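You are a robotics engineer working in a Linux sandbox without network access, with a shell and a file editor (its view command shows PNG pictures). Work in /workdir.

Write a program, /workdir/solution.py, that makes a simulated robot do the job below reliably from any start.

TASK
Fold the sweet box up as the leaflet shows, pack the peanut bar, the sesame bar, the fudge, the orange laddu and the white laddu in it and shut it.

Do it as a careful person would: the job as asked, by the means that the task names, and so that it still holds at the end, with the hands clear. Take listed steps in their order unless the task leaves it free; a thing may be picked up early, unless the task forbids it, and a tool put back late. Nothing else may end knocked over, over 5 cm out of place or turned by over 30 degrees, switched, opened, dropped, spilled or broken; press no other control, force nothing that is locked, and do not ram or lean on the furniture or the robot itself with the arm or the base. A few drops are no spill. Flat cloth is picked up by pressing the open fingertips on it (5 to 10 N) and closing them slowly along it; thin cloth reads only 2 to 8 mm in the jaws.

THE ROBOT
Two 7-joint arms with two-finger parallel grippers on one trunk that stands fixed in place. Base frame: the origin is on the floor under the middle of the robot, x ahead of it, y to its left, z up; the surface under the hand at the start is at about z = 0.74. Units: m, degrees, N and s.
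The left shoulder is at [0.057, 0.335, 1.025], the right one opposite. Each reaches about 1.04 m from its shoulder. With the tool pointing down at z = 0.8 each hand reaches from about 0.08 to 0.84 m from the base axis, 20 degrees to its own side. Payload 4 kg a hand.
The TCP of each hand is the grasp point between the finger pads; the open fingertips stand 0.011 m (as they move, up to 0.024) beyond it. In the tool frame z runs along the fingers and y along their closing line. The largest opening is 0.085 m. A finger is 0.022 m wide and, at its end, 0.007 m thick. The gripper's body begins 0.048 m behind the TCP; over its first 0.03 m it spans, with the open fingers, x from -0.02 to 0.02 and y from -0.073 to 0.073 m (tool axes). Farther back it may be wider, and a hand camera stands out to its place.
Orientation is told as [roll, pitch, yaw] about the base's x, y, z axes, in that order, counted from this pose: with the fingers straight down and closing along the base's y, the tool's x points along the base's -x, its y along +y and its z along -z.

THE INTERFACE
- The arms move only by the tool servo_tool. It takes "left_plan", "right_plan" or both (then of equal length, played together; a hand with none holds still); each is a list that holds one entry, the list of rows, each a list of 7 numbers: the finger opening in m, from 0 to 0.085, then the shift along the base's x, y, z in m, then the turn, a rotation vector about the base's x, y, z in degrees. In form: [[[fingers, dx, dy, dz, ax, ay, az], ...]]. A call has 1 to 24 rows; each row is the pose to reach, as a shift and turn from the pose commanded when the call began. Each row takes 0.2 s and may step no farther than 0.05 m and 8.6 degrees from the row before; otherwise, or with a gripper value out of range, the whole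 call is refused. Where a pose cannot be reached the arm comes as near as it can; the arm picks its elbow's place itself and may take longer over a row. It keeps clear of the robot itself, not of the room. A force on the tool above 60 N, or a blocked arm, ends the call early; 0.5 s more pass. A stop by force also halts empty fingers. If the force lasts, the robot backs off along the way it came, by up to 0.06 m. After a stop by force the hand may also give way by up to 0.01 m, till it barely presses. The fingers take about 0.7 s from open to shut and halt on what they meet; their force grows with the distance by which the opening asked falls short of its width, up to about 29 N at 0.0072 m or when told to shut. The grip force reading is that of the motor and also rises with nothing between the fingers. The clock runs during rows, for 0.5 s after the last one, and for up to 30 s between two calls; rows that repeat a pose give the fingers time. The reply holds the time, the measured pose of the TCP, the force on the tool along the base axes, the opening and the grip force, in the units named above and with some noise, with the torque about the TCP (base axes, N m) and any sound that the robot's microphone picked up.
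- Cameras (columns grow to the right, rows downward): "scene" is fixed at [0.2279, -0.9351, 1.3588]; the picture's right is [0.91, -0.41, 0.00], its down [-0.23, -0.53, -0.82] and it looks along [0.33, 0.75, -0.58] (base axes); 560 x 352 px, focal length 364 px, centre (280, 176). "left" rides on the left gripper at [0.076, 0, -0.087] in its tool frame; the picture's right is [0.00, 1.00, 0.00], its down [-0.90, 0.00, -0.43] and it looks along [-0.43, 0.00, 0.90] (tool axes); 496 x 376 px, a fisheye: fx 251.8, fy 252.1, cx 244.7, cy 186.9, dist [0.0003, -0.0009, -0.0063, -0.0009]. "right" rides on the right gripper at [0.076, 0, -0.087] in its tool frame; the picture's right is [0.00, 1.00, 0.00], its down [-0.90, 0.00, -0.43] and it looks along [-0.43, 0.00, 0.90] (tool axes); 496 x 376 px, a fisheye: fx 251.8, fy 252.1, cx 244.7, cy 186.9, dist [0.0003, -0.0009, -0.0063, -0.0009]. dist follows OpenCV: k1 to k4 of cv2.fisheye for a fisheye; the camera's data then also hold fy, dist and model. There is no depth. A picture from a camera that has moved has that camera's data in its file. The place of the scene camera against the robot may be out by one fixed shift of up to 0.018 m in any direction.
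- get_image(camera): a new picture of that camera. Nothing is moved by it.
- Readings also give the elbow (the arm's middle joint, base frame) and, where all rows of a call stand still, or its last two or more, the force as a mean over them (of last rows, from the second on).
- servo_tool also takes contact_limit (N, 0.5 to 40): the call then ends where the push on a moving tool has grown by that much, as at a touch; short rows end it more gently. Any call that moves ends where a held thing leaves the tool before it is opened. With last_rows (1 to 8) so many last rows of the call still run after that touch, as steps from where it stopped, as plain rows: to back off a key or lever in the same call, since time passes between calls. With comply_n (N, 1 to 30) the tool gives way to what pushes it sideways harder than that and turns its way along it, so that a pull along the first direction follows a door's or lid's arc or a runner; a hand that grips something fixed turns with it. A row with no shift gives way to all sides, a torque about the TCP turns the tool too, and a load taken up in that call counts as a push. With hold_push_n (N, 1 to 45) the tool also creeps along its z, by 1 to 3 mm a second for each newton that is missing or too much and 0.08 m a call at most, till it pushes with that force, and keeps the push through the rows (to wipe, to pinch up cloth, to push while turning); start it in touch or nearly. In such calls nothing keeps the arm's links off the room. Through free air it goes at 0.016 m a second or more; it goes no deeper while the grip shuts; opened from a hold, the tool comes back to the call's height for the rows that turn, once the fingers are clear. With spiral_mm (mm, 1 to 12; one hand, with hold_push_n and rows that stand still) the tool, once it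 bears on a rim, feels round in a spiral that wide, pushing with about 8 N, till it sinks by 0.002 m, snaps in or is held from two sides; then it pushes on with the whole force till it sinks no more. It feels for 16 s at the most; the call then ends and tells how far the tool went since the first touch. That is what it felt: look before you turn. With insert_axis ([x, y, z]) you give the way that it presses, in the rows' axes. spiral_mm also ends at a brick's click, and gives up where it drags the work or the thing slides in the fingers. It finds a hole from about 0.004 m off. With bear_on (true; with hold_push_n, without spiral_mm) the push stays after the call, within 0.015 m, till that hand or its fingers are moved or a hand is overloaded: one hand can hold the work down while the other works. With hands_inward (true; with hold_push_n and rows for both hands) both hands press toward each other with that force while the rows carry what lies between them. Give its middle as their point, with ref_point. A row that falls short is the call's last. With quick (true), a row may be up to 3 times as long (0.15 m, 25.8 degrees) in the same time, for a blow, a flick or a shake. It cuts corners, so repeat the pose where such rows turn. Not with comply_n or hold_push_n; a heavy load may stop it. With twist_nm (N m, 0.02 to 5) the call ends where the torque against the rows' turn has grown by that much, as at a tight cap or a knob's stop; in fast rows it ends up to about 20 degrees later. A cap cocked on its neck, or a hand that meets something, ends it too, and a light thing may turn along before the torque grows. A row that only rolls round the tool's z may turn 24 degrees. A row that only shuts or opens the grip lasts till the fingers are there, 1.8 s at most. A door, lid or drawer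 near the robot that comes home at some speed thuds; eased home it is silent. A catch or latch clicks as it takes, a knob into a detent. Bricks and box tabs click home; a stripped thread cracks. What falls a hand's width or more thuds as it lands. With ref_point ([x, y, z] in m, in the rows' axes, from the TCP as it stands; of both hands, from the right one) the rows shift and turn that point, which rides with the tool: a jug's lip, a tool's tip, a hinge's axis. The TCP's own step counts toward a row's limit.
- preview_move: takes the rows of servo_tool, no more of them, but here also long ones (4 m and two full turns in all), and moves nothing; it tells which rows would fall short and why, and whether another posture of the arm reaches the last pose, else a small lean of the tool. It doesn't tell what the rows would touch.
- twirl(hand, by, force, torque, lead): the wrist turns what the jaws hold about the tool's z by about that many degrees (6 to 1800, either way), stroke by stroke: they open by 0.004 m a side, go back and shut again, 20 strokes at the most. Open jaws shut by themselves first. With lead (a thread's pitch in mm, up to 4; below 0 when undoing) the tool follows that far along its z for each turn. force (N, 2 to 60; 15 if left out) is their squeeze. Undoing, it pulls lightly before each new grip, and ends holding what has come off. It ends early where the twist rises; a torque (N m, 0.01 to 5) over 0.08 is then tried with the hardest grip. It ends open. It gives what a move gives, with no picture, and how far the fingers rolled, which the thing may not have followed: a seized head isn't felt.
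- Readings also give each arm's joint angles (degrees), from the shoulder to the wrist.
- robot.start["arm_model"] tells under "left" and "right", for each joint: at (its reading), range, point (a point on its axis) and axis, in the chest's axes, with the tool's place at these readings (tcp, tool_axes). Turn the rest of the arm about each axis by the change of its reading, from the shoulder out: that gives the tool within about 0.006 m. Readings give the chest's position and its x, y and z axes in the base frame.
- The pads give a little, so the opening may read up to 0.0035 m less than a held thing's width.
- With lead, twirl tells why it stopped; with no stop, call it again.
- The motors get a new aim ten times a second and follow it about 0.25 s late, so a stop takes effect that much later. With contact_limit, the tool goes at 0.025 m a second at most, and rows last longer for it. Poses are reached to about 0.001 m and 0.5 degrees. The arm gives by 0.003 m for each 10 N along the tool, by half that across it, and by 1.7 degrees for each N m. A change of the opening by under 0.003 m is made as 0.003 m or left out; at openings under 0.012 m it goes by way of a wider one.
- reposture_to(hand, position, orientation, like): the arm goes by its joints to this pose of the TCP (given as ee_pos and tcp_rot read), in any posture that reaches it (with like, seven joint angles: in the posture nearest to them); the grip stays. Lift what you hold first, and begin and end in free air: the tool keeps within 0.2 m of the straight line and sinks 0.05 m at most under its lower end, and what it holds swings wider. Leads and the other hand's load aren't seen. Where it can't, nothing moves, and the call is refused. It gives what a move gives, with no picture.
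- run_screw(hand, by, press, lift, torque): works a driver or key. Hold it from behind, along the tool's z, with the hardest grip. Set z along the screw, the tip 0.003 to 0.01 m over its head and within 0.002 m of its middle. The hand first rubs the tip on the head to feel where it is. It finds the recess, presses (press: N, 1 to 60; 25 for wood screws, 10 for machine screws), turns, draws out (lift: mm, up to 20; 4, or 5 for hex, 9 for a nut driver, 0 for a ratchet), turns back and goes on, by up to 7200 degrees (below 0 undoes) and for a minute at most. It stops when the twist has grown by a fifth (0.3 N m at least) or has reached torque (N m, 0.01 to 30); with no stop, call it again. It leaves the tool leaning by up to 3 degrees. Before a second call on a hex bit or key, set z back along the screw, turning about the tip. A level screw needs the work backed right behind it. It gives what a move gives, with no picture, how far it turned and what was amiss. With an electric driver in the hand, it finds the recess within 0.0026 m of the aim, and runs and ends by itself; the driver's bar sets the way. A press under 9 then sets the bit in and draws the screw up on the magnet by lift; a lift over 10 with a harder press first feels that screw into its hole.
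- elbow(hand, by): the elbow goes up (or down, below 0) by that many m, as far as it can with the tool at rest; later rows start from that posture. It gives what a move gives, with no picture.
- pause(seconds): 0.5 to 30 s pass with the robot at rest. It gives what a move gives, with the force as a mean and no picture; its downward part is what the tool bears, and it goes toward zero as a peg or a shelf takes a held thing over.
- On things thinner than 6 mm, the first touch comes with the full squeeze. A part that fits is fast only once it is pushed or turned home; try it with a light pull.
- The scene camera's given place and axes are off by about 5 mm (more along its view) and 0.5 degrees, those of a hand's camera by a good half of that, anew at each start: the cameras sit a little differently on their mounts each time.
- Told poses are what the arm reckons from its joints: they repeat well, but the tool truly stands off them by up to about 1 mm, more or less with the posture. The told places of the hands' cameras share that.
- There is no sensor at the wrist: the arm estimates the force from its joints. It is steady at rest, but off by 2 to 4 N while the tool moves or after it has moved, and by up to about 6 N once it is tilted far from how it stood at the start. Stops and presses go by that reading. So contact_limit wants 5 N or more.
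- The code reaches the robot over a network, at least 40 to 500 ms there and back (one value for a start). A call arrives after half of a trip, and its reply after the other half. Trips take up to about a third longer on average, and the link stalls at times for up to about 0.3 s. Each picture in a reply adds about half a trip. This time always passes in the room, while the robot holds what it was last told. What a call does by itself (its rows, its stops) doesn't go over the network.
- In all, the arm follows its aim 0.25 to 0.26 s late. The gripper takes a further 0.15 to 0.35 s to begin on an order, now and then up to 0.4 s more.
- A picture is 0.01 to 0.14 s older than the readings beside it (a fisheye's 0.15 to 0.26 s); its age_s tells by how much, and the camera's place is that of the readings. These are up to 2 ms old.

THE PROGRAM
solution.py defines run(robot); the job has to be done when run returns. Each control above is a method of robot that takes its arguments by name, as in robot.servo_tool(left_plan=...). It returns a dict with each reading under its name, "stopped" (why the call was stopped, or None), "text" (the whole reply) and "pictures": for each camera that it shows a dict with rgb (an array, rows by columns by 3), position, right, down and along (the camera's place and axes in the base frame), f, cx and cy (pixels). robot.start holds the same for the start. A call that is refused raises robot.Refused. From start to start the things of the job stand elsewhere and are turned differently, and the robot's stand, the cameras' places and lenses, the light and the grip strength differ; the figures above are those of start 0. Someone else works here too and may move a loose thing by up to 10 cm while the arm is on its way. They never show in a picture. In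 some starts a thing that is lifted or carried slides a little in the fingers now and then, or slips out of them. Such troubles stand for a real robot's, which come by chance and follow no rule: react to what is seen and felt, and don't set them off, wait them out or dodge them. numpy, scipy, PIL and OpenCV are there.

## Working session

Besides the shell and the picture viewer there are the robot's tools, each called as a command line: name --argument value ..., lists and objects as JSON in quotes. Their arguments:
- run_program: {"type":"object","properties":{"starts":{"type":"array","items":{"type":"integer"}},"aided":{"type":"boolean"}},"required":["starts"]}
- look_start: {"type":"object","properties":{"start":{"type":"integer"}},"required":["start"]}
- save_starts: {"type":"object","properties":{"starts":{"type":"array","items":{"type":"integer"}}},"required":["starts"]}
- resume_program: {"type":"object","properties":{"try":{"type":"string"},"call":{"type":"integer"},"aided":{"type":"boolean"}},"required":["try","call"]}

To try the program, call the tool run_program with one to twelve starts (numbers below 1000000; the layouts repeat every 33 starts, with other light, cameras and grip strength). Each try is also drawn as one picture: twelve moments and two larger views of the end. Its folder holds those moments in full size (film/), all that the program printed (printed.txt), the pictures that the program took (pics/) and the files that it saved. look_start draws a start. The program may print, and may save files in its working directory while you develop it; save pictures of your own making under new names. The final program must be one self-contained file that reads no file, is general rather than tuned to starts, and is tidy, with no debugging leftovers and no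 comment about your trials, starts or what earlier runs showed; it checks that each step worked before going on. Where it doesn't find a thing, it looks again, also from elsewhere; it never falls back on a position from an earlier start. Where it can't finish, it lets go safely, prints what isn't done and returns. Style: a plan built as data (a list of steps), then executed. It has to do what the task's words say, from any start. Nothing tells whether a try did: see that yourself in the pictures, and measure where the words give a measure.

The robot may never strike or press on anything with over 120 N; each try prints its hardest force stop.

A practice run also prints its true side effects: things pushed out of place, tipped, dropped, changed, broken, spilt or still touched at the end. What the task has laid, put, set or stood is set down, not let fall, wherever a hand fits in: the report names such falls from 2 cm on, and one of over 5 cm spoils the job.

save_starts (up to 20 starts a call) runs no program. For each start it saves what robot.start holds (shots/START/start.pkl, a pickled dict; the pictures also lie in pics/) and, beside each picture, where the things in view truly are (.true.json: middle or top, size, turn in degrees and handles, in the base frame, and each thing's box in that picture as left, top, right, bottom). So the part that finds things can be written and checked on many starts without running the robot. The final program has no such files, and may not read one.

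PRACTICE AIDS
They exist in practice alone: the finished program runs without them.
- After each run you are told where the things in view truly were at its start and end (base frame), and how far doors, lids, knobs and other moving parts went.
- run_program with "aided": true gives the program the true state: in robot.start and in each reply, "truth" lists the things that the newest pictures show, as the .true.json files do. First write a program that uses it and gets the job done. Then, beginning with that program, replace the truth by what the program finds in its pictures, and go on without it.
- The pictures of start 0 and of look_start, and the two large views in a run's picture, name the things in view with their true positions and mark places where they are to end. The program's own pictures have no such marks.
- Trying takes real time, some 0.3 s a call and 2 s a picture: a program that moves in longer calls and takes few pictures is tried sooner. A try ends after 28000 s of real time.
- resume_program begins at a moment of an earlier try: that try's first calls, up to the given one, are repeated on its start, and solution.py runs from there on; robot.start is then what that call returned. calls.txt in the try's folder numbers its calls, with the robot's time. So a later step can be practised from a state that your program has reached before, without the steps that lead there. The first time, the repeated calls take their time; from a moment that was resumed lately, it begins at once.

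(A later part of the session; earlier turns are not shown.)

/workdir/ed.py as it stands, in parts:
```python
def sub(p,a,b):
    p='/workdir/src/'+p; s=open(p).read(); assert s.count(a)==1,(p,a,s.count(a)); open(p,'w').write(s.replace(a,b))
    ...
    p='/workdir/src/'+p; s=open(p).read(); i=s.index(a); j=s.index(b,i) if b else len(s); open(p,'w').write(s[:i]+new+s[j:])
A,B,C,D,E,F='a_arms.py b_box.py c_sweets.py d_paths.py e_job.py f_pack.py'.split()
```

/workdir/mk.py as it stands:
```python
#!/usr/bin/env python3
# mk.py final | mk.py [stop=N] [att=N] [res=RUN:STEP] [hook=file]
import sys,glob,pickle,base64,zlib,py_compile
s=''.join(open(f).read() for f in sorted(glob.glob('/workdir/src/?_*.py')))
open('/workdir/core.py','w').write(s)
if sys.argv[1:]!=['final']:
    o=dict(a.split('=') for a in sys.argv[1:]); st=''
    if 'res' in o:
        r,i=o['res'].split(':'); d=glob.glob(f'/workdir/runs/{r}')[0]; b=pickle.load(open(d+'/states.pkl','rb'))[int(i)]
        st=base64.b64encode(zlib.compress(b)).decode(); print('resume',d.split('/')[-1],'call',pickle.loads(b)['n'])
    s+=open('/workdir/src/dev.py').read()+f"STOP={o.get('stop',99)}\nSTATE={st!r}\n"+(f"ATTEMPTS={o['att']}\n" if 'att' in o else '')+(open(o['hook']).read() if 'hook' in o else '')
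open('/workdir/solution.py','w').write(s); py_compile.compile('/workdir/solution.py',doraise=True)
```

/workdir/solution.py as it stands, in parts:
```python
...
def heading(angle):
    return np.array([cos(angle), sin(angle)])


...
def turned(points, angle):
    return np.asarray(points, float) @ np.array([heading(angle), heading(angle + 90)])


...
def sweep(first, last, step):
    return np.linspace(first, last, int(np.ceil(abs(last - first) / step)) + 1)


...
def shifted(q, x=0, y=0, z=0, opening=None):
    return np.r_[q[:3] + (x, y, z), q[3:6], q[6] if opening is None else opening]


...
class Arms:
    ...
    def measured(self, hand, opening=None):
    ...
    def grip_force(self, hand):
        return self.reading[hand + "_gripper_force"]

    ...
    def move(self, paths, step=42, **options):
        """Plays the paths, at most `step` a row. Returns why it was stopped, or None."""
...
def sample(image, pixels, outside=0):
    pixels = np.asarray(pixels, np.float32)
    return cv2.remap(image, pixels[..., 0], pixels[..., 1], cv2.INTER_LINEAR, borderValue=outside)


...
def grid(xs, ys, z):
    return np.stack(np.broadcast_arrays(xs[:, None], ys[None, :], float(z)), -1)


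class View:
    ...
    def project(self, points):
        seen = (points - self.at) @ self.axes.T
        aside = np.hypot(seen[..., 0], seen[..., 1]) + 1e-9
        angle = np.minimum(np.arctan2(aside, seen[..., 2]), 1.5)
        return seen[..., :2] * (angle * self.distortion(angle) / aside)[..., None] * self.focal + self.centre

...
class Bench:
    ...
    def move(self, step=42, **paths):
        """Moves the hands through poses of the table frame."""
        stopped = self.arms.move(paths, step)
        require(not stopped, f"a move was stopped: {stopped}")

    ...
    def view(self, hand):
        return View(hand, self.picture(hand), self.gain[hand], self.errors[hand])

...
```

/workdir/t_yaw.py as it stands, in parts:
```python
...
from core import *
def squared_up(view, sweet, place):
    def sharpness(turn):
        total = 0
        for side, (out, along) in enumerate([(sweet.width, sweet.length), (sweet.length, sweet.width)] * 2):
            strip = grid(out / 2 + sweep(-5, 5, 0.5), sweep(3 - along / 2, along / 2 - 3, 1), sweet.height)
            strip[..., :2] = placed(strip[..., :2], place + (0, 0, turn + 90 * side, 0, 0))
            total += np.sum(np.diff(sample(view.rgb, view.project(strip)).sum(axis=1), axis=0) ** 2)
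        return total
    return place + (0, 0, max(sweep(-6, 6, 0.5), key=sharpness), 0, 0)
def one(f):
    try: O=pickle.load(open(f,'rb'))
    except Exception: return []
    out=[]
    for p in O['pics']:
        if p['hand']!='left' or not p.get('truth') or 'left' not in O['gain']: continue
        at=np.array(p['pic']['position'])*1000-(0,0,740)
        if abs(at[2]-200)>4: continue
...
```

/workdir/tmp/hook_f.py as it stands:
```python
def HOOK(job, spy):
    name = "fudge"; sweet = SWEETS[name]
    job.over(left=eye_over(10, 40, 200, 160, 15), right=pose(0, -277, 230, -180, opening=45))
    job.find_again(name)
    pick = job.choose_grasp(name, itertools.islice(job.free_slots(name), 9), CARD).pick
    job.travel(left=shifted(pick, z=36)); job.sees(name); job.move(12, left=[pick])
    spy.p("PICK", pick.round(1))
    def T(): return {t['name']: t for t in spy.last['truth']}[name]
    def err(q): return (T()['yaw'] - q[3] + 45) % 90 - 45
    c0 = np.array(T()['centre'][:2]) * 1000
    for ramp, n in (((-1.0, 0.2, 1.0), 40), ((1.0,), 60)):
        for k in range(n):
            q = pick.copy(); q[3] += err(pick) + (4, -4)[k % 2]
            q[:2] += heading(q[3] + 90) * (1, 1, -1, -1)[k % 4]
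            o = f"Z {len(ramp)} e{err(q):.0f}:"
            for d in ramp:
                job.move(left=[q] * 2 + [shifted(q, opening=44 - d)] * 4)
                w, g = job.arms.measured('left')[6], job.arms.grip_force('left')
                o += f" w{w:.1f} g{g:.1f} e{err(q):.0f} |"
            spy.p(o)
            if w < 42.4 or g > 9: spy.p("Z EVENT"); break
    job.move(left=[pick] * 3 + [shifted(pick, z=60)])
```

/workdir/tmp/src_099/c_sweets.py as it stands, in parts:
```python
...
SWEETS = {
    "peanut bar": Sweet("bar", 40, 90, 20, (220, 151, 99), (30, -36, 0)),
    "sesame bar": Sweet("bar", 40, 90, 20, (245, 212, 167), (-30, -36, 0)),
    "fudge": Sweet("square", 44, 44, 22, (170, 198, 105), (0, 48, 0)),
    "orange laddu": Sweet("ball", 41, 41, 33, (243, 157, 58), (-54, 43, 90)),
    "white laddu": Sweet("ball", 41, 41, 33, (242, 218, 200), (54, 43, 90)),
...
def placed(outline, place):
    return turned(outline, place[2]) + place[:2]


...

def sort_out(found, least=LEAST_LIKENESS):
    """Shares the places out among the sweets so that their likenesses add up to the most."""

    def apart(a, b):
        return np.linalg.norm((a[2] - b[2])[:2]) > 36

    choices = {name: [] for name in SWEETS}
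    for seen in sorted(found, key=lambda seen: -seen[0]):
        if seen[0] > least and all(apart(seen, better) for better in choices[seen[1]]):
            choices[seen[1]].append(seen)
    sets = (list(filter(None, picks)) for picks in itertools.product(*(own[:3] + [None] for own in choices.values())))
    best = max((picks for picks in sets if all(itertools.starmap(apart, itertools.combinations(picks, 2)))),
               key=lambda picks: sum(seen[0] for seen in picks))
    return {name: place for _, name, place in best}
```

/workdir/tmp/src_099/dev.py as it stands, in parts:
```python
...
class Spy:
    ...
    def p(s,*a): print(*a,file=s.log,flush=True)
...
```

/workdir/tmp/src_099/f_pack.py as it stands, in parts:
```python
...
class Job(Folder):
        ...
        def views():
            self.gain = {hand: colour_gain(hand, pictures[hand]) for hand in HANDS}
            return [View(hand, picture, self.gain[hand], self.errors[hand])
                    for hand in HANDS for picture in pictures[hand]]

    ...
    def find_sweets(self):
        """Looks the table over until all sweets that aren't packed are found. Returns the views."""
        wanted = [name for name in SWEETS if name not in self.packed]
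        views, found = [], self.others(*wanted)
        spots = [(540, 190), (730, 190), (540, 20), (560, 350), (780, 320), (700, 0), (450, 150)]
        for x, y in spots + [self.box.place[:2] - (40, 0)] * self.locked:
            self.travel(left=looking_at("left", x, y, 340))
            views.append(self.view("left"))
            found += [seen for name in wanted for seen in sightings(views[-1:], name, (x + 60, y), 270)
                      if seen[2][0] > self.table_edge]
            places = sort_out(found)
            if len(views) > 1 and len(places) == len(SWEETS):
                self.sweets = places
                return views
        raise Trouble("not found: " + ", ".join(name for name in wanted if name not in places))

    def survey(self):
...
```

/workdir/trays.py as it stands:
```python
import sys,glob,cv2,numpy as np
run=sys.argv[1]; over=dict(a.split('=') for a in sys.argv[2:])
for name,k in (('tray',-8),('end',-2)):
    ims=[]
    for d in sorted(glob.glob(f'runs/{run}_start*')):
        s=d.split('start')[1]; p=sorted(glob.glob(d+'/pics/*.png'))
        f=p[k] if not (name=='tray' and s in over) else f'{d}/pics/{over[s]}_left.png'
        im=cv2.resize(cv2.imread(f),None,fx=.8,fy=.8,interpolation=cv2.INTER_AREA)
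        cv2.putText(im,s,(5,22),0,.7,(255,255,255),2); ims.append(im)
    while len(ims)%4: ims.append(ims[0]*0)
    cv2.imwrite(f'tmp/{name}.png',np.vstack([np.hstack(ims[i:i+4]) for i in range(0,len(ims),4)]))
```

```bash
cd /workdir && cp tmp/solution_099.py solution.py; grep -E "^(XX|!!|PICK)" runs/102_start130/log.txt | cut -c1-150; grep "^Z" runs/102_start130/log.txt | while read l; do echo "$l" | cut -d: -f1; echo "$l" | cut -d: -f2 | tr ' ' '\n' | grep . | sort | uniq -c | tr -s ' \n' ' '; echo; done
```

```text
PICK [563.  61.   6. 138.  -0.   0.  64.]
Z 3 e-4
 1 e-1 1 e-3 1 e0 1 g0.0 1 g0.5 1 g1.1 1 w43.5 1 w44.0 1 w44.9 3 | 
Z 3 e4
 1 e0 1 e2 1 e3 2 g0.1 1 g0.2 1 w44.0 1 w44.4 1 w45.2 3 | 
Z 3 e-4
 2 e-1 1 e0 2 g0.3 1 g1.0 1 w43.2 1 w44.4 1 w45.6 3 | 
Z 3 e4
 2 e1 1 e2 1 g0.0 1 g0.1 1 g1.2 1 w43.5 1 w44.4 1 w44.9 3 | 
Z 3 e-4
 2 e-1 1 e0 1 g0.0 1 g0.4 1 g0.7 1 w44.0 1 w44.4 1 w45.6 3 | 
Z 3 e4
 1 e0 2 e1 1 g0.0 1 g0.1 1 g1.1 1 w43.2 1 w44.0 1 w44.9 3 | 
Z 3 e-4
 1 e-1 2 e0 1 g0.0 1 g0.1 1 g0.9 1 w43.5 1 w44.0 1 w44.9 3 | 
Z 3 e4
 2 e0 1 e1 2 g0.1 1 g0.5 1 w43.5 1 w44.0 1 w45.2 3 | 
Z 3 e-4
 1 e-1 2 e0 1 g0.1 1 g0.4 1 g0.6 1 w43.2 1 w44.0 1 w45.2 3 | 
Z 3 e4
 2 e0 1 e1 1 g0.1 1 g1.2 1 g1.5 1 w43.2 1 w44.0 1 w44.9 3 | 
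Z 3 e-4
 1 e-2 2 e0 1 g0.1 1 g0.3 1 g0.8 1 w43.2 1 w44.0 1 w45.2 3 | 
Z 3 e4
 2 e1 1 e2 1 g0.0 1 g0.1 1 g0.2 1 w43.5 1 w44.4 1 w45.2 3 | 
Z 3 e-4
 1 e-1 2 e0 1 g0.0 1 g0.1 1 g0.5 1 w43.5 1 w44.0 1 w44.9 3 | 
Z 3 e4
 1 e0 1 e2 1 e3 1 g0.1 1 g0.7 1 g1.4 1 w43.2 1 w44.4 1 w45.2 3 | 
Z 3 e-4
 1 e-1 1 e-2 1 e0 1 g0.0 1 g0.1 1 g1.2 1 w44.0 1 w44.4 1 w45.2 3 | 
Z 3 e4
 1 e0 1 e1 1 e2 1 g0.1 1 g0.2 1 g0.6 1 w43.5 1 w44.4 1 w45.6 3 | 
Z 3 e-4
 1 e-1 2 e0 1 g0.1 1 g0.4 1 g1.0 1 w43.5 1 w44.0 1 w45.2 3 | 
Z 3 e4
 2 e0 1 e1 1 g0.0 1 g0.1 1 g1.3 1 w43.2 1 w44.4 1 w45.2 3 | 
Z 3 e-4
 1 e-1 1 e-2 1 e0 1 g0.0 1 g0.7 1 g1.1 1 w44.0 1 w44.4 1 w44.9 3 | 
Z 3 e4
 1 e0 2 e3 2 g0.1 1 g3.7 1 w42.3 1 w44.4 1 w45.2 3 | 
Z EVENT
 1 EVENT 1 Z 
Z 1 e-4
 1 e0 1 g0.9 1 w43.2 1 | 
Z 1 e4
 1 e2 1 g0.6 1 w43.5 1 | 
Z 1 e-4
 1 e-2 1 g1.5 1 w43.5 1 | 
Z 1 e4
 1 e1 1 g1.0 1 w43.5 1 | 
Z 1 e-4
 1 e0 1 g1.3 1 w43.2 1 | 
Z 1 e4
 1 e1 1 g0.8 1 w44.0 1 | 
Z 1 e-4
 1 e-3 1 g5.4 1 w42.3 1 | 
Z EVENT
 1 EVENT 1 Z 
```

```bash
cd /workdir && python3 - <<'E'
from ed import *
sub('c_sweets.py','''def sort_out(found''','''def squared_up(view, sweet, place):
    """The place of a lying sweet, turned until its sides run along the sharpest edges, for a square grip."""

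    def sharpness(guess):
        total = 0
        for side, (out, along) in enumerate([(sweet.width, sweet.length), (sweet.length, sweet.width)] * 2):
            strip = grid(out / 2 + sweep(-5, 5, 0.5), sweep(3 - along / 2, along / 2 - 3, 1), sweet.height)
            strip[..., :2] = placed(turned(strip[..., :2], 90 * side), guess)
            total += np.sum(np.diff(sample(view.rgb, view.project(strip)).sum(axis=1), axis=0) ** 2)
        return total

    most_turn = 440 / sweet.length
    return max((place + (0, 0, turn, 0, 0) for turn in sweep(-most_turn, most_turn, 0.5)), key=sharpness)


def sort_out(found''')
sub('f_pack.py','''        places = sort_out(found)
        self.sweets.update(places)
        return name in places
''','''        places = sort_out(found)
        if name in places and SWEETS[name].shape != "ball":
            places[name] = squared_up(views[0], SWEETS[name], places[name])
        self.sweets.update(places)
        return name in places
''')
s=open('tmp/hook_f.py').read()
s=s[:s.index('    for ramp, n in')]+'''    for skew, n in ((0.5, 120), (5, 120)):
        o = f"Z {skew}:"
        for k in range(n):
            q = pick.copy(); q[3] += err(pick) + (skew, -skew)[k % 2]
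            c = np.array(T()['centre'][:2]) * 1000
            q[:2] = c + heading(q[3] + 90) * (2, 2, -2, -2)[k % 4]
            job.move(left=[q] * 2 + [shifted(q, opening=43)] * 4)
            w, g = job.arms.measured('left')[6], job.arms.grip_force('left')
            o += f" {w:.1f}/{g:.0f}"
            if w < 42 or g > 7: break
        spy.p(o)
    job.move(left=[q] * 3 + [shifted(q, z=60)])
'''
open('tmp/hook_f.py','w').write(s)
E
./mk.py res=097_start130:23 stop=23 hook=tmp/hook_f.py; grep -c squared_up solution.py
```

```text
resume 097_start130 call 309
2
```

resume_program --try "097_start130" --call 309 --aided true

```text
start 130: the program ran to its end; ended at 1134 s after 239 calls; force stops 0; side effects: wj fudge broken; picture: runs/103_start130/film.png
truly, at the start (base frame, m): sweet box middle [0.657, -0.264, 0.741], turned 179.0 degrees; peanut bar middle [0.668, 0.03, 0.75], turned 24.0 degrees; sweet box inside top [0.657, -0.265, 0.743], turned 179.0 degrees; sesame bar middle [0.742, 0.245, 0.75], turned 71.0 degrees; fudge middle [0.563, 0.061, 0.751], turned 139.0 degrees; orange laddu middle [0.81, 0.063, 0.756], turned 83.0 degrees; white laddu middle [0.695, 0.156, 0.756], turned -118.0 degrees; sweet box right front ear middle [0.542, -0.14, 0.741], turned to -0.0 degrees (shut 90.0, open 0.0); sweet box right side middle [0.54, -0.262, 0.741], turned to 0.0 degrees (shut 90.0, open 0.0); sweet box front wall middle [0.659, -0.141, 0.741], turned to -0.0 degrees (shut 90.0, open 0.0); sweet box wall top middle [0.659, -0.113, 0.741], turned to -0.0 degrees (shut 90.0, open 0.0); sweet box inner wall middle [0.659, -0.084, 0.741], turned to 0.0 degrees (shut 90.0, open 0.0); sweet box right back ear middle [0.538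, -0.384, 0.741], turned to 0.0 degrees (shut 90.0, open 0.0); sweet box back wall middle [0.655, -0.386, 0.741], turned to -0.0 degrees (shut 90.0, open 0.0); sweet box left front ear middle [0.776, -0.143, 0.741], turned to -0.0 degrees (shut 90.0, open 0.0); sweet box left side middle [0.774, -0.265, 0.741], turned to 0.0 degrees (shut 90.0, open 0.0)
truly, at the end (base frame, m): sweet box middle [0.564, -0.107, 0.741], turned -180.0 degrees; peanut bar middle [0.592, -0.144, 0.753], turned 0.0 degrees; sweet box inside top [0.564, -0.108, 0.743], turned -180.0 degrees; sesame bar middle [0.533, -0.143, 0.753], turned 0.0 degrees; fudge middle [0.558, 0.091, 0.751], turned -177.0 degrees; orange laddu middle [0.81, 0.063, 0.756], turned 83.0 degrees; white laddu middle [0.695, 0.156, 0.756], turned -118.0 degrees; sweet box wall top middle [0.564, -0.013, 0.793], turned to 87.4 degrees (shut 90.0, open 0.0); sweet box front wall middle [0.564, -0.01, 0.767], turned to 89.4 degrees (shut 90.0, open 0.0); sweet box lid flap middle [0.565, -0.415, 0.874], turned to 43.8 degrees (shut 90.0, open 0.0); sweet box inner wall middle [0.564, -0.017, 0.768], turned to 91.7 degrees (shut 90.0, open 0.0); sweet box left front ear middle [0.627, -0.013, 0.767], turned to 89.6 degrees (shut 90.0, open 0.0); sweet box lid middle [0.565, -0.328, 0.81], turned to 0.8 degrees (shut 90.0, open 0.0); sweet box right lid wing middle [0.479, -0.322, 0.829], turned to 94.8 degrees (shut 90.0, open 0.0); sweet box left lid wing middle [0.652, -0.322, 0.829], turned to 89.3 degrees (shut 90.0, open 0.0); sweet box right side middle [0.472, -0.107, 0.767], turned to 89.1 degrees (shut 90.0, open 0.0)
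truly, parts that move: sweet box right front ear turns from 90 (shut) to 0 (open) degrees: -0 at the start, -0 to 89.6 on the way, 89.6 at the end; sweet box right side turns from 90 (shut) to 0 (open) degrees: 0 at the start, 0 to 89.1 on the way, 89.1 at the end; sweet box front wall turns from 90 (shut) to 0 (open) degrees: -0 at the start, -0 to 89.4 on the way, 89.4 at the end; sweet box wall top turns from 90 (shut) to 0 (open) degrees: -0 at the start, -0 to 87.5 on the way, 87.4 at the end; sweet box inner wall turns from 90 (shut) to 0 (open) degrees: 0 at the start, 0 to 91.7 on the way, 91.7 at the end; sweet box right back ear turns from 90 (shut) to 0 (open) degrees: 0 at the start, 0 to 89.2 on the way, 89.2 at the end; sweet box back wall turns from 90 (shut) to 0 (open) degrees: -0 at the start, -0 to 28.3 on the way, 28.3 at the end; sweet box left front ear turns from 90 (shut) to 0 (open) degrees: -0 at the start, -0 to 89.6 on the way, 89.6 at the end
```

```bash
cd /workdir && cp tmp/solution_099.py solution.py; grep -E "^(XX|!!|PICK)" runs/103_start130/log.txt | cut -c1-150 | head; grep "^Z" runs/103_start130/log.txt | while read l; do echo "$l" | cut -d: -f1; echo "$l" | cut -d: -f2 | tr ' ' '\n' | grep . | sort | uniq -c | awk '{printf "%s x%s, ",$2,$1}'; echo; done
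```

```text
PICK [563.   61.    6.  138.5  -0.    0.   64. ]
Z 0.5
43.2/0 x2, 43.2/1 x37, 43.2/2 x7, 43.5/0 x11, 43.5/1 x40, 43.5/2 x2, 44.0/0 x1, 44.0/1 x11, 47.6/18 x1, 
Z 5
42.8/0 x37, 42.8/1 x2, 43.2/0 x47, 43.2/1 x1, 43.5/0 x31, 43.5/1 x2, 
```

```bash
cd /workdir && grep -n "w47.6" -B5 -A6 runs/103_start130/log.txt | cut -c1-110 | grep -v "Z 0"; n=$(grep "w47.6" runs/103_start130/log.txt | awk '{print $1}'); awk -v n=$n '($1>=n-4 && $1<=n+3) || $1%25==0' runs/103_start130/joints.txt
```

```text
115-  422 HOOK:16 t718 L16,182,6
116-  423 HOOK:16 t720 L15,185,6
117-  424 HOOK:16 t722 L15,184,6 w43.2 g2
118-  425 HOOK:16 t724 L16,183,6 w43.2 g1
119-  426 HOOK:16 t725 L16,185,7 w44.0 g1
120:  427 HOOK:16 t730 L18,185,10 w47.6 g18 fl(-1 -0 6)
122-  428 HOOK:16 t734 L16,183,6
123-  429 HOOK:16 t736 L15,183,6
124-  430 HOOK:16 t738 L17,185,6
125-  431 HOOK:16 t739 L17,188,6
126-  432 HOOK:16 t742 L16,184,6
325 HOOK l [20, 54, -17, 78, 17, 51, -2] [563, 56, 6, 142, 0, 0]
350 HOOK l [22, 54, -13, 77, 14, 51, -11] [567, 54, 6, 152, 0, 0]
375 HOOK l [22, 54, -11, 75, 12, 51, -20] [576, 61, 6, 165, 0, 0]
400 HOOK l [22, 54, -9, 75, 9, 52, -27] [582, 66, 6, 175, 0, 0]
423 HOOK l [22, 53, -7, 76, 7, 51, -32] [582, 80, 6, 181, 0, 0]
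424 HOOK l [22, 53, -6, 76, 6, 51, -32] [582, 79, 6, 182, 0, 0]
425 HOOK l [22, 54, -6, 76, 6, 51, -32] [582, 78, 6, 182, 0, 0]
426 HOOK l [22, 54, -6, 76, 6, 51, -33] [582, 80, 7, 184, 0, 0]
427 HOOK l [11, 57, -28, 75, 29, 55, 41] [585, 80, 10, 93, 0, 0]
428 HOOK l [17, 55, -16, 76, 16, 52, -1] [582, 78, 6, 144, 0, 0]
429 HOOK l [17, 55, -16, 76, 17, 52, 1] [581, 78, 6, 142, 0, 0]
430 HOOK l [18, 54, -14, 76, 14, 52, -7] [584, 80, 6, 152, 0, 0]
450 HOOK l [22, 53, -6, 76, 6, 51, -32] [584, 82, 6, 182, 0, 0]
475 HOOK l [11, 57, -29, 75, 30, 55, 41] [584, 81, 6, 94, 0, 0]
500 HOOK l [22, 52, -7, 79, 7, 50, -39] [572, 85, 6, 188, 0, 0]
525 HOOK l [9, 56, -32, 80, 33, 53, 39] [563, 86, 6, 92, 0, 0]
```

```bash
cd /workdir && ./mk.py final; cp solution.py tmp/solution_104.py; cp -r src tmp/src_104; diff tmp/solution_099.py solution.py | grep -c '^[<>]'; awk 'length>120' solution.py | wc -l; grep -n -i -E "truth|pickle|open\(|debug|imwrite" solution.py; python3 trays.py 099
```

```text
17
0
```

run_program --starts '[158,159,160,161,162,163,164,165,166,167,168,169]'

```text
start 158: the program ran to its end; ended at 683 s after 405 calls; force stops 0; side effects: none; picture: runs/104_start158/film.png
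truly, at the start (base frame, m): sweet box middle [0.584, -0.167, 0.741], turned -178.0 degrees; peanut bar middle [0.784, 0.134, 0.75], turned 159.0 degrees; sweet box inside top [0.584, -0.169, 0.743], turned -178.0 degrees; sesame bar middle [0.768, 0.013, 0.75], turned -95.0 degrees; fudge middle [0.479, 0.092, 0.751], turned -108.0 degrees; orange laddu middle [0.628, 0.31, 0.756], turned 68.0 degrees; white laddu middle [0.589, 0.217, 0.756], turned -34.0 degrees; sweet box right side middle [0.466, -0.172, 0.741], turned to 0.0 degrees (shut 90.0, open 0.0); sweet box right back ear middle [0.472, -0.293, 0.741], turned to 0.0 degrees (shut 90.0, open 0.0); sweet box back wall middle [0.589, -0.289, 0.741], turned to -0.0 degrees (shut 90.0, open 0.0); sweet box inner wall middle [0.576, 0.012, 0.741], turned to 0.0 degrees (shut 90.0, open 0.0); sweet box wall top middle [0.577, -0.016, 0.741], turned to -0.0 degrees (shut 90.0, open 0.0); sweet box right front ear middle [0.462, -0.049, 0.741], turned to -0.0 degrees (shut 90.0, open 0.0); sweet box right lid wing middle [0.486, -0.414, 0.741], turned to 0.0 degrees (shut 90.0, open 0.0); sweet box front wall middle [0.579, -0.045, 0.741], turned to -0.0 degrees (shut 90.0, open 0.0); sweet box lid middle [0.593, -0.406, 0.741], turned to 0.0 degrees (shut 90.0, open 0.0)
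truly, at the end (base frame, m): sweet box inside top [0.518, -0.166, 0.743], turned 180.0 degrees; sweet box wall top middle [0.518, -0.071, 0.793], turned to 88.0 degrees (shut 90.0, open 0.0); sweet box front wall middle [0.518, -0.068, 0.767], turned to 89.4 degrees (shut 90.0, open 0.0); sweet box inner wall middle [0.518, -0.075, 0.768], turned to 91.2 degrees (shut 90.0, open 0.0); sweet box lid flap middle [0.518, -0.079, 0.768], turned to 86.4 degrees (shut 90.0, open 0.0); sweet box back wall middle [0.518, -0.262, 0.767], turned to 87.6 degrees (shut 90.0, open 0.0); sweet box lid middle [0.518, -0.171, 0.791], turned to 93.3 degrees (shut 90.0, open 0.0); sweet box right side middle [0.426, -0.164, 0.767], turned to 89.4 degrees (shut 90.0, open 0.0); sweet box left lid wing middle [0.605, -0.168, 0.771], turned to 89.3 degrees (shut 90.0, open 0.0); sweet box left side middle [0.609, -0.164, 0.767], turned to 89.4 degrees (shut 90.0, open 0.0)
truly, parts that move: sweet box right side turns from 90 (shut) to 0 (open) degrees: 0 at the start, 0 to 161.5 on the way, 89.4 at the end; sweet box right back ear turns from 90 (shut) to 0 (open) degrees: 0 at the start, -78.9 to 172 on the way, 89.5 at the end; sweet box back wall turns from 90 (shut) to 0 (open) degrees: -0 at the start, -1.2 to 90.5 on the way, 87.6 at the end; sweet box inner wall turns from 90 (shut) to 0 (open) degrees: 0 at the start, 0 to 121.7 on the way, 91.2 at the end; sweet box wall top turns from 90 (shut) to 0 (open) degrees: -0 at the start, -0 to 92.2 on the way, 88 at the end; sweet box right front ear turns from 90 (shut) to 0 (open) degrees: -0 at the start, -78.9 to 133 on the way, 89.6 at the end; sweet box right lid wing turns from 90 (shut) to 0 (open) degrees: 0 at the start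, 0 to 166.6 on the way, 89.9 at the end; sweet box front wall turns from 90 (shut) to 0 (open) degrees: -0 at the start, -0 to 91.8 on the way, 89.4 at the end
pack the peanut bar: the peanut bar has been moved
The box is folded, packed and shut.

start 159: the program ran to its end; ended at 771 s after 449 calls; force stops 0; side effects: none; picture: runs/104_start159/film.png
truly, at the start (base frame, m): sweet box middle [0.573, -0.265, 0.741], turned 179.0 degrees; peanut bar middle [0.648, 0.063, 0.75], turned 45.0 degrees; sweet box inside top [0.573, -0.267, 0.743], turned 179.0 degrees; sesame bar middle [0.775, -0.005, 0.75], turned 148.0 degrees; fudge middle [0.547, 0.063, 0.751], turned 117.0 degrees; orange laddu middle [0.558, 0.239, 0.756], turned 4.0 degrees; white laddu middle [0.826, 0.159, 0.756], turned -86.0 degrees; sweet box right side middle [0.455, -0.263, 0.741], turned to 0.0 degrees (shut 90.0, open 0.0); sweet box right front ear middle [0.458, -0.14, 0.741], turned to -0.0 degrees (shut 90.0, open 0.0); sweet box front wall middle [0.575, -0.143, 0.741], turned to -0.0 degrees (shut 90.0, open 0.0); sweet box right back ear middle [0.453, -0.385, 0.741], turned to 0.0 degrees (shut 90.0, open 0.0); sweet box wall top middle [0.576, -0.114, 0.741], turned to -0.0 degrees (shut 90.0, open 0.0); sweet box back wall middle [0.57, -0.388, 0.741], turned to -0.0 degrees (shut 90.0, open 0.0); sweet box inner wall middle [0.576, -0.086, 0.741], turned to 0.0 degrees (shut 90.0, open 0.0); sweet box left side middle [0.69, -0.268, 0.741], turned to 0.0 degrees (shut 90.0, open 0.0); sweet box left front ear middle [0.692, -0.145, 0.741], turned to -0.0 degrees (shut 90.0, open 0.0)
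truly, at the end (base frame, m): sweet box middle [0.519, -0.153, 0.741], turned 180.0 degrees; peanut bar middle [0.55, -0.191, 0.753], turned -1.0 degrees; sweet box inside top [0.519, -0.155, 0.743], turned 180.0 degrees; sesame bar middle [0.72, 0.014, 0.75], turned 146.0 degrees; fudge middle [0.547, 0.063, 0.751], turned 117.0 degrees; orange laddu middle [0.558, 0.239, 0.756], turned 4.0 degrees; white laddu middle [0.826, 0.159, 0.756], turned -86.0 degrees; sweet box left front ear middle [0.583, -0.06, 0.767], turned to 89.6 degrees (shut 90.0, open 0.0); sweet box lid flap middle [0.517, -0.464, 0.869], turned to 43.8 degrees (shut 90.0, open 0.0); sweet box wall top middle [0.52, -0.059, 0.793], turned to 89.4 degrees (shut 90.0, open 0.0); sweet box front wall middle [0.52, -0.056, 0.767], turned to 89.4 degrees (shut 90.0, open 0.0); sweet box inner wall middle [0.52, -0.063, 0.767], turned to 89.8 degrees (shut 90.0, open 0.0); sweet box left side middle [0.611, -0.154, 0.767], turned to 89.3 degrees (shut 90.0, open 0.0); sweet box right lid wing middle [0.432, -0.369, 0.826], turned to 94.5 degrees (shut 90.0, open 0.0); sweet box left lid wing middle [0.605, -0.371, 0.827], turned to 89.1 degrees (shut 90.0, open 0.0); sweet box lid middle [0.518, -0.376, 0.807], turned to 0.3 degrees (shut 90.0, open 0.0)
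truly, parts that move: sweet box right side turns from 90 (shut) to 0 (open) degrees: 0 at the start, 0 to 161.7 on the way, 89.3 at the end; sweet box right front ear turns from 90 (shut) to 0 (open) degrees: -0 at the start, -78.9 to 132.9 on the way, 89.6 at the end; sweet box front wall turns from 90 (shut) to 0 (open) degrees: -0 at the start, -0 to 92.1 on the way, 89.4 at the end; sweet box right back ear turns from 90 (shut) to 0 (open) degrees: 0 at the start, -78.9 to 172 on the way, 88.7 at the end; sweet box wall top turns from 90 (shut) to 0 (open) degrees: -0 at the start, -0 to 92.3 on the way, 89.4 at the end; sweet box back wall turns from 90 (shut) to 0 (open) degrees: -0 at the start, -1.6 to 27.2 on the way, 27.2 at the end; sweet box inner wall turns from 90 (shut) to 0 (open) degrees: 0 at the start, 0 to 121.1 on the way, 89.8 at the end; sweet box left side turns from 90 (shut) to 0 (open) degrees: 0 at the start, 0 to 161.3 on the way, 89.3 at the end
pack the sesame bar: the sesame bar hasn't arrived
pack the sesame bar: the sesame bar hasn't arrived
pack the sesame bar: the sesame bar hasn't arrived
pack the sesame bar: the sesame bar hasn't arrived
Not done: pack the sesame bar; pack the fudge; pack the orange laddu; pack the white laddu; shut the lid

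start 160: the program ran to its end; ended at 714 s after 406 calls; force stops 0; side effects: none; picture: runs/104_start160/film.png
truly, at the start (base frame, m): sweet box middle [0.578, -0.043, 0.741], turned -175.0 degrees; peanut bar middle [0.718, 0.148, 0.75], turned 42.0 degrees; sweet box inside top [0.578, -0.045, 0.743], turned -175.0 degrees; sesame bar middle [0.894, 0.159, 0.75], turned -14.0 degrees; fudge middle [0.773, 0.291, 0.751], turned 177.0 degrees; orange laddu middle [0.611, 0.351, 0.756], turned -93.0 degrees; white laddu middle [0.564, 0.218, 0.756], turned 1.0 degrees; sweet box right side middle [0.462, -0.054, 0.741], turned to 0.0 degrees (shut 90.0, open 0.0); sweet box right back ear middle [0.473, -0.176, 0.741], turned to 0.0 degrees (shut 90.0, open 0.0); sweet box back wall middle [0.59, -0.165, 0.741], turned to -0.0 degrees (shut 90.0, open 0.0); sweet box inner wall middle [0.561, 0.136, 0.741], turned to 0.0 degrees (shut 90.0, open 0.0); sweet box right front ear middle [0.45, 0.068, 0.741], turned to -0.0 degrees (shut 90.0, open 0.0); sweet box right lid wing middle [0.495, -0.295, 0.741], turned to 0.0 degrees (shut 90.0, open 0.0); sweet box wall top middle [0.564, 0.107, 0.741], turned to -0.0 degrees (shut 90.0, open 0.0); sweet box front wall middle [0.567, 0.078, 0.741], turned to -0.0 degrees (shut 90.0, open 0.0); sweet box lid middle [0.601, -0.281, 0.741], turned to 0.0 degrees (shut 90.0, open 0.0)
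truly, at the end (base frame, m): sweet box inside top [0.519, -0.154, 0.743], turned 180.0 degrees; sweet box wall top middle [0.52, -0.058, 0.792], turned to 91.5 degrees (shut 90.0, open 0.0); sweet box front wall middle [0.52, -0.055, 0.767], turned to 89.4 degrees (shut 90.0, open 0.0); sweet box inner wall middle [0.52, -0.062, 0.767], turned to 87.7 degrees (shut 90.0, open 0.0); sweet box lid flap middle [0.52, -0.067, 0.768], turned to 86.3 degrees (shut 90.0, open 0.0); sweet box back wall middle [0.519, -0.25, 0.767], turned to 87.6 degrees (shut 90.0, open 0.0); sweet box lid middle [0.519, -0.159, 0.791], turned to 93.4 degrees (shut 90.0, open 0.0); sweet box right lid wing middle [0.433, -0.155, 0.771], turned to 92.3 degrees (shut 90.0, open 0.0); sweet box right side middle [0.428, -0.151, 0.767], turned to 89.5 degrees (shut 90.0, open 0.0); sweet box left lid wing middle [0.606, -0.156, 0.771], turned to 89.7 degrees (shut 90.0, open 0.0); sweet box left side middle [0.611, -0.153, 0.767], turned to 89.5 degrees (shut 90.0, open 0.0); leaflet middle [0.913, -0.148, 0.873], turned -104.0 degrees
truly, parts that move: sweet box right side turns from 90 (shut) to 0 (open) degrees: 0 at the start, 0 to 161.4 on the way, 89.5 at the end; sweet box right back ear turns from 90 (shut) to 0 (open) degrees: 0 at the start, -78.9 to 172 on the way, 89.4 at the end; sweet box back wall turns from 90 (shut) to 0 (open) degrees: -0 at the start, -1.5 to 90.5 on the way, 87.6 at the end; sweet box inner wall turns from 90 (shut) to 0 (open) degrees: 0 at the start, 0 to 120.9 on the way, 87.7 at the end; sweet box right front ear turns from 90 (shut) to 0 (open) degrees: -0 at the start, -78.9 to 133.6 on the way, 89.6 at the end; sweet box right lid wing turns from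 90 (shut) to 0 (open) degrees: 0 at the start, 0 to 172 on the way, 92.3 at the end; sweet box wall top turns from 90 (shut) to 0 (open) degrees: -0 at the start, -0 to 94.7 on the way, 91.5 at the end; sweet box front wall turns from 90 (shut) to 0 (open) degrees: -0 at the start, -0 to 91.4 on the way, 89.4 at the end
pack the white laddu: the white laddu has been moved
The box is folded, packed and shut.

start 161: the program ran to its end; ended at 647 s after 373 calls; force stops 0; side effects: none; picture: runs/104_start161/film.png
truly, at the start (base frame, m): sweet box middle [0.639, -0.202, 0.741], turned -173.0 degrees; peanut bar middle [0.682, 0.074, 0.75], turned -79.0 degrees; sweet box inside top [0.639, -0.204, 0.743], turned -173.0 degrees; sesame bar middle [0.591, 0.171, 0.75], turned -28.0 degrees; fudge middle [0.844, 0.193, 0.751], turned -98.0 degrees; orange laddu middle [0.502, 0.168, 0.756], turned -63.0 degrees; white laddu middle [0.678, 0.278, 0.756], turned -19.0 degrees; sweet box right side middle [0.523, -0.217, 0.741], turned to 0.0 degrees (shut 90.0, open 0.0); sweet box right back ear middle [0.538, -0.337, 0.741], turned to 0.0 degrees (shut 90.0, open 0.0); sweet box right front ear middle [0.508, -0.095, 0.741], turned to -0.0 degrees (shut 90.0, open 0.0); sweet box back wall middle [0.654, -0.323, 0.741], turned to -0.0 degrees (shut 90.0, open 0.0); sweet box front wall middle [0.624, -0.081, 0.741], turned to -0.0 degrees (shut 90.0, open 0.0); sweet box wall top middle [0.62, -0.052, 0.741], turned to -0.0 degrees (shut 90.0, open 0.0); sweet box inner wall middle [0.617, -0.024, 0.741], turned to 0.0 degrees (shut 90.0, open 0.0); sweet box right lid wing middle [0.563, -0.456, 0.741], turned to 0.0 degrees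 (shut 90.0, open 0.0); sweet box left side middle [0.755, -0.188, 0.741], turned to 0.0 degrees (shut 90.0, open 0.0)
truly, at the end (base frame, m): sweet box inside top [0.568, -0.088, 0.743], turned 180.0 degrees; sweet box wall top middle [0.568, 0.007, 0.793], turned to 89.9 degrees (shut 90.0, open 0.0); sweet box front wall middle [0.568, 0.011, 0.767], turned to 89.4 degrees (shut 90.0, open 0.0); sweet box lid flap middle [0.568, 0.0, 0.769], turned to 88.7 degrees (shut 90.0, open 0.0); sweet box inner wall middle [0.568, 0.004, 0.767], turned to 89.3 degrees (shut 90.0, open 0.0); sweet box back wall middle [0.568, -0.183, 0.767], turned to 89.4 degrees (shut 90.0, open 0.0); sweet box lid middle [0.568, -0.092, 0.791], turned to 91.3 degrees (shut 90.0, open 0.0); sweet box right lid wing middle [0.483, -0.088, 0.771], turned to 95.3 degrees (shut 90.0, open 0.0); sweet box right side middle [0.476, -0.086, 0.767], turned to 89.3 degrees (shut 90.0, open 0.0); sweet box left lid wing middle [0.655, -0.089, 0.771], turned to 90.2 degrees (shut 90.0, open 0.0); sweet box left side middle [0.66, -0.086, 0.767], turned to 89.3 degrees (shut 90.0, open 0.0); leaflet middle [0.997, -0.175, 0.873], turned -90.0 degrees
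truly, parts that move: sweet box right side turns from 90 (shut) to 0 (open) degrees: 0 at the start, 0 to 160.8 on the way, 89.3 at the end; sweet box right back ear turns from 90 (shut) to 0 (open) degrees: 0 at the start, -74.6 to 172 on the way, 89.6 at the end; sweet box right front ear turns from 90 (shut) to 0 (open) degrees: -0 at the start, -74.6 to 131.1 on the way, 89.6 at the end; sweet box back wall turns from 90 (shut) to 0 (open) degrees: -0 at the start, -0.8 to 90.5 on the way, 89.4 at the end; sweet box front wall turns from 90 (shut) to 0 (open) degrees: -0 at the start, -0 to 91.4 on the way, 89.4 at the end; sweet box wall top turns from 90 (shut) to 0 (open) degrees: -0 at the start, -0 to 91.5 on the way, 89.9 at the end; sweet box inner wall turns from 90 (shut) to 0 (open) degrees: 0 at the start, 0 to 109.7 on the way, 89.3 at the end; sweet box right lid wing turns from 90 (shut) to 0 (open) degrees: 0 at the start, 0 to 172 on the way, 95.3 at the end
The box is folded, packed and shut.

start 162: the program ran to its end; ended at 562 s after 367 calls; force stops 0; side effects: none; picture: runs/104_start162/film.png
truly, at the start (base frame, m): sweet box middle [0.605, -0.137, 0.741], turned -176.0 degrees; peanut bar middle [0.722, 0.238, 0.75], turned -105.0 degrees; sweet box inside top [0.605, -0.139, 0.743], turned -176.0 degrees; sesame bar middle [0.848, 0.177, 0.75], turned 112.0 degrees; fudge middle [0.585, 0.223, 0.751], turned 12.0 degrees; orange laddu middle [0.558, 0.139, 0.756], turned 113.0 degrees; white laddu middle [0.678, 0.141, 0.756], turned -75.0 degrees; sweet box right side middle [0.488, -0.146, 0.741], turned to 0.0 degrees (shut 90.0, open 0.0); sweet box right front ear middle [0.479, -0.024, 0.741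], turned to -0.0 degrees (shut 90.0, open 0.0); sweet box front wall middle [0.596, -0.015, 0.741], turned to -0.0 degrees (shut 90.0, open 0.0); sweet box wall top middle [0.594, 0.014, 0.741], turned to -0.0 degrees (shut 90.0, open 0.0); sweet box right back ear middle [0.498, -0.267, 0.741], turned to 0.0 degrees (shut 90.0, open 0.0); sweet box back wall middle [0.614, -0.259, 0.741], turned to -0.0 degrees (shut 90.0, open 0.0); sweet box inner wall middle [0.592, 0.042, 0.741], turned to 0.0 degrees (shut 90.0, open 0.0); sweet box left side middle [0.722, -0.128, 0.741], turned to 0.0 degrees (shut 90.0, open 0.0); sweet box left front ear middle [0.713, -0.006, 0.741], turned to -0.0 degrees (shut 90.0, open 0.0)
truly, at the end (base frame, m): sweet box inside top [0.569, -0.093, 0.743], turned 180.0 degrees; sweet box wall top middle [0.57, 0.002, 0.793], turned to 87.6 degrees (shut 90.0, open 0.0); sweet box front wall middle [0.57, 0.005, 0.767], turned to 89.4 degrees (shut 90.0, open 0.0); sweet box inner wall middle [0.57, -0.002, 0.768], turned to 91.6 degrees (shut 90.0, open 0.0); sweet box lid flap middle [0.57, -0.006, 0.769], turned to 86.5 degrees (shut 90.0, open 0.0); sweet box back wall middle [0.569, -0.189, 0.767], turned to 87.6 degrees (shut 90.0, open 0.0); sweet box lid middle [0.569, -0.099, 0.791], turned to 93.3 degrees (shut 90.0, open 0.0); sweet box right lid wing middle [0.483, -0.095, 0.771], turned to 91.4 degrees (shut 90.0, open 0.0); sweet box right side middle [0.478, -0.091, 0.767], turned to 89.4 degrees (shut 90.0, open 0.0); sweet box left lid wing middle [0.657, -0.096, 0.771], turned to 88.7 degrees (shut 90.0, open 0.0); sweet box left side middle [0.661, -0.092, 0.767], turned to 89.4 degrees (shut 90.0, open 0.0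); leaflet middle [0.964, -0.255, 0.873], turned -93.0 degrees
truly, parts that move: sweet box right side turns from 90 (shut) to 0 (open) degrees: 0 at the start, 0 to 161.5 on the way, 89.4 at the end; sweet box right front ear turns from 90 (shut) to 0 (open) degrees: -0 at the start, -78.9 to 133.6 on the way, 89.6 at the end; sweet box front wall turns from 90 (shut) to 0 (open) degrees: -0 at the start, -0 to 92 on the way, 89.4 at the end; sweet box wall top turns from 90 (shut) to 0 (open) degrees: -0 at the start, -0 to 90.7 on the way, 87.6 at the end; sweet box right back ear turns from 90 (shut) to 0 (open) degrees: 0 at the start, -78.9 to 172 on the way, 89.6 at the end; sweet box back wall turns from 90 (shut) to 0 (open) degrees: -0 at the start, -0.9 to 90.5 on the way, 87.6 at the end; sweet box inner wall turns from 90 (shut) to 0 (open) degrees: 0 at the start, 0 to 121 on the way, 91.6 at the end; sweet box left side turns from 90 (shut) to 0 (open) degrees: 0 at the start, 0 to 160.9 on the way, 89.4 at the end
The box is folded, packed and shut.

start 163: the program ran to its end; ended at 582 s after 386 calls; force stops 0; side effects: none; picture: runs/104_start163/film.png
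truly, at the start (base frame, m): sweet box middle [0.657, -0.264, 0.741], turned 179.0 degrees; peanut bar middle [0.668, 0.03, 0.75], turned 24.0 degrees; sweet box inside top [0.657, -0.265, 0.743], turned 179.0 degrees; sesame bar middle [0.742, 0.245, 0.75], turned 71.0 degrees; fudge middle [0.563, 0.061, 0.751], turned 139.0 degrees; orange laddu middle [0.81, 0.063, 0.756], turned 83.0 degrees; white laddu middle [0.695, 0.156, 0.756], turned -118.0 degrees; sweet box right front ear middle [0.542, -0.14, 0.741], turned to -0.0 degrees (shut 90.0, open 0.0); sweet box right side middle [0.54, -0.262, 0.741], turned to 0.0 degrees (shut 90.0, open 0.0); sweet box front wall middle [0.659, -0.141, 0.741], turned to -0.0 degrees (shut 90.0, open 0.0); sweet box wall top middle [0.659, -0.113, 0.741], turned to -0.0 degrees (shut 90.0, open 0.0); sweet box inner wall middle [0.659, -0.084, 0.741], turned to 0.0 degrees (shut 90.0, open 0.0); sweet box right back ear middle [0.538, -0.384, 0.741], turned to 0.0 degrees (shut 90.0, open 0.0)
truly, at the end (base frame, m): sweet box inside top [0.564, -0.113, 0.743], turned -180.0 degrees; sweet box wall top middle [0.564, -0.018, 0.793], turned to 87.7 degrees (shut 90.0, open 0.0); sweet box front wall middle [0.564, -0.015, 0.767], turned to 89.4 degrees (shut 90.0, open 0.0); sweet box inner wall middle [0.564, -0.022, 0.768], turned to 91.5 degrees (shut 90.0, open 0.0); sweet box lid flap middle [0.564, -0.026, 0.769], turned to 86.6 degrees (shut 90.0, open 0.0); sweet box back wall middle [0.564, -0.209, 0.767], turned to 87.6 degrees (shut 90.0, open 0.0); sweet box lid middle [0.564, -0.119, 0.791], turned to 93.2 degrees (shut 90.0, open 0.0); sweet box right lid wing middle [0.477, -0.115, 0.771], turned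 to 89.1 degrees (shut 90.0, open 0.0); sweet box right side middle [0.472, -0.112, 0.767], turned to 89.4 degrees (shut 90.0, open 0.0); sweet box left lid wing middle [0.651, -0.115, 0.771], turned to 88.6 degrees (shut 90.0, open 0.0); sweet box left side middle [0.656, -0.111, 0.767], turned to 89.4 degrees (shut 90.0, open 0.0); leaflet middle [0.959, -0.183, 0.873], turned -92.0 degrees
truly, parts that move: sweet box right front ear turns from 90 (shut) to 0 (open) degrees: -0 at the start, -78.9 to 133.7 on the way, 89.6 at the end; sweet box right side turns from 90 (shut) to 0 (open) degrees: 0 at the start, 0 to 161.5 on the way, 89.4 at the end; sweet box front wall turns from 90 (shut) to 0 (open) degrees: -0 at the start, -0 to 91.5 on the way, 89.4 at the end; sweet box wall top turns from 90 (shut) to 0 (open) degrees: -0 at the start, -0 to 90.7 on the way, 87.7 at the end; sweet box inner wall turns from 90 (shut) to 0 (open) degrees: 0 at the start, 0 to 120.6 on the way, 91.5 at the end; sweet box right back ear turns from 90 (shut) to 0 (open) degrees: 0 at the start, -78.9 to 172 on the way, 89.6 at the end; sweet box back wall turns from 90 (shut) to 0 (open) degrees: -0 at the start, -1 to 90.5 on the way, 87.6 at the end; sweet box right lid wing turns from 90 (shut) to 0 (open) degrees: 0 at the start, 0 to 168.2 on the way, 89.1 at the end
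pack the sesame bar: the sesame bar has been moved
The box is folded, packed and shut.

start 164: the program ran to its end; ended at 656 s after 393 calls; force stops 0; side effects: none; picture: runs/104_start164/film.png
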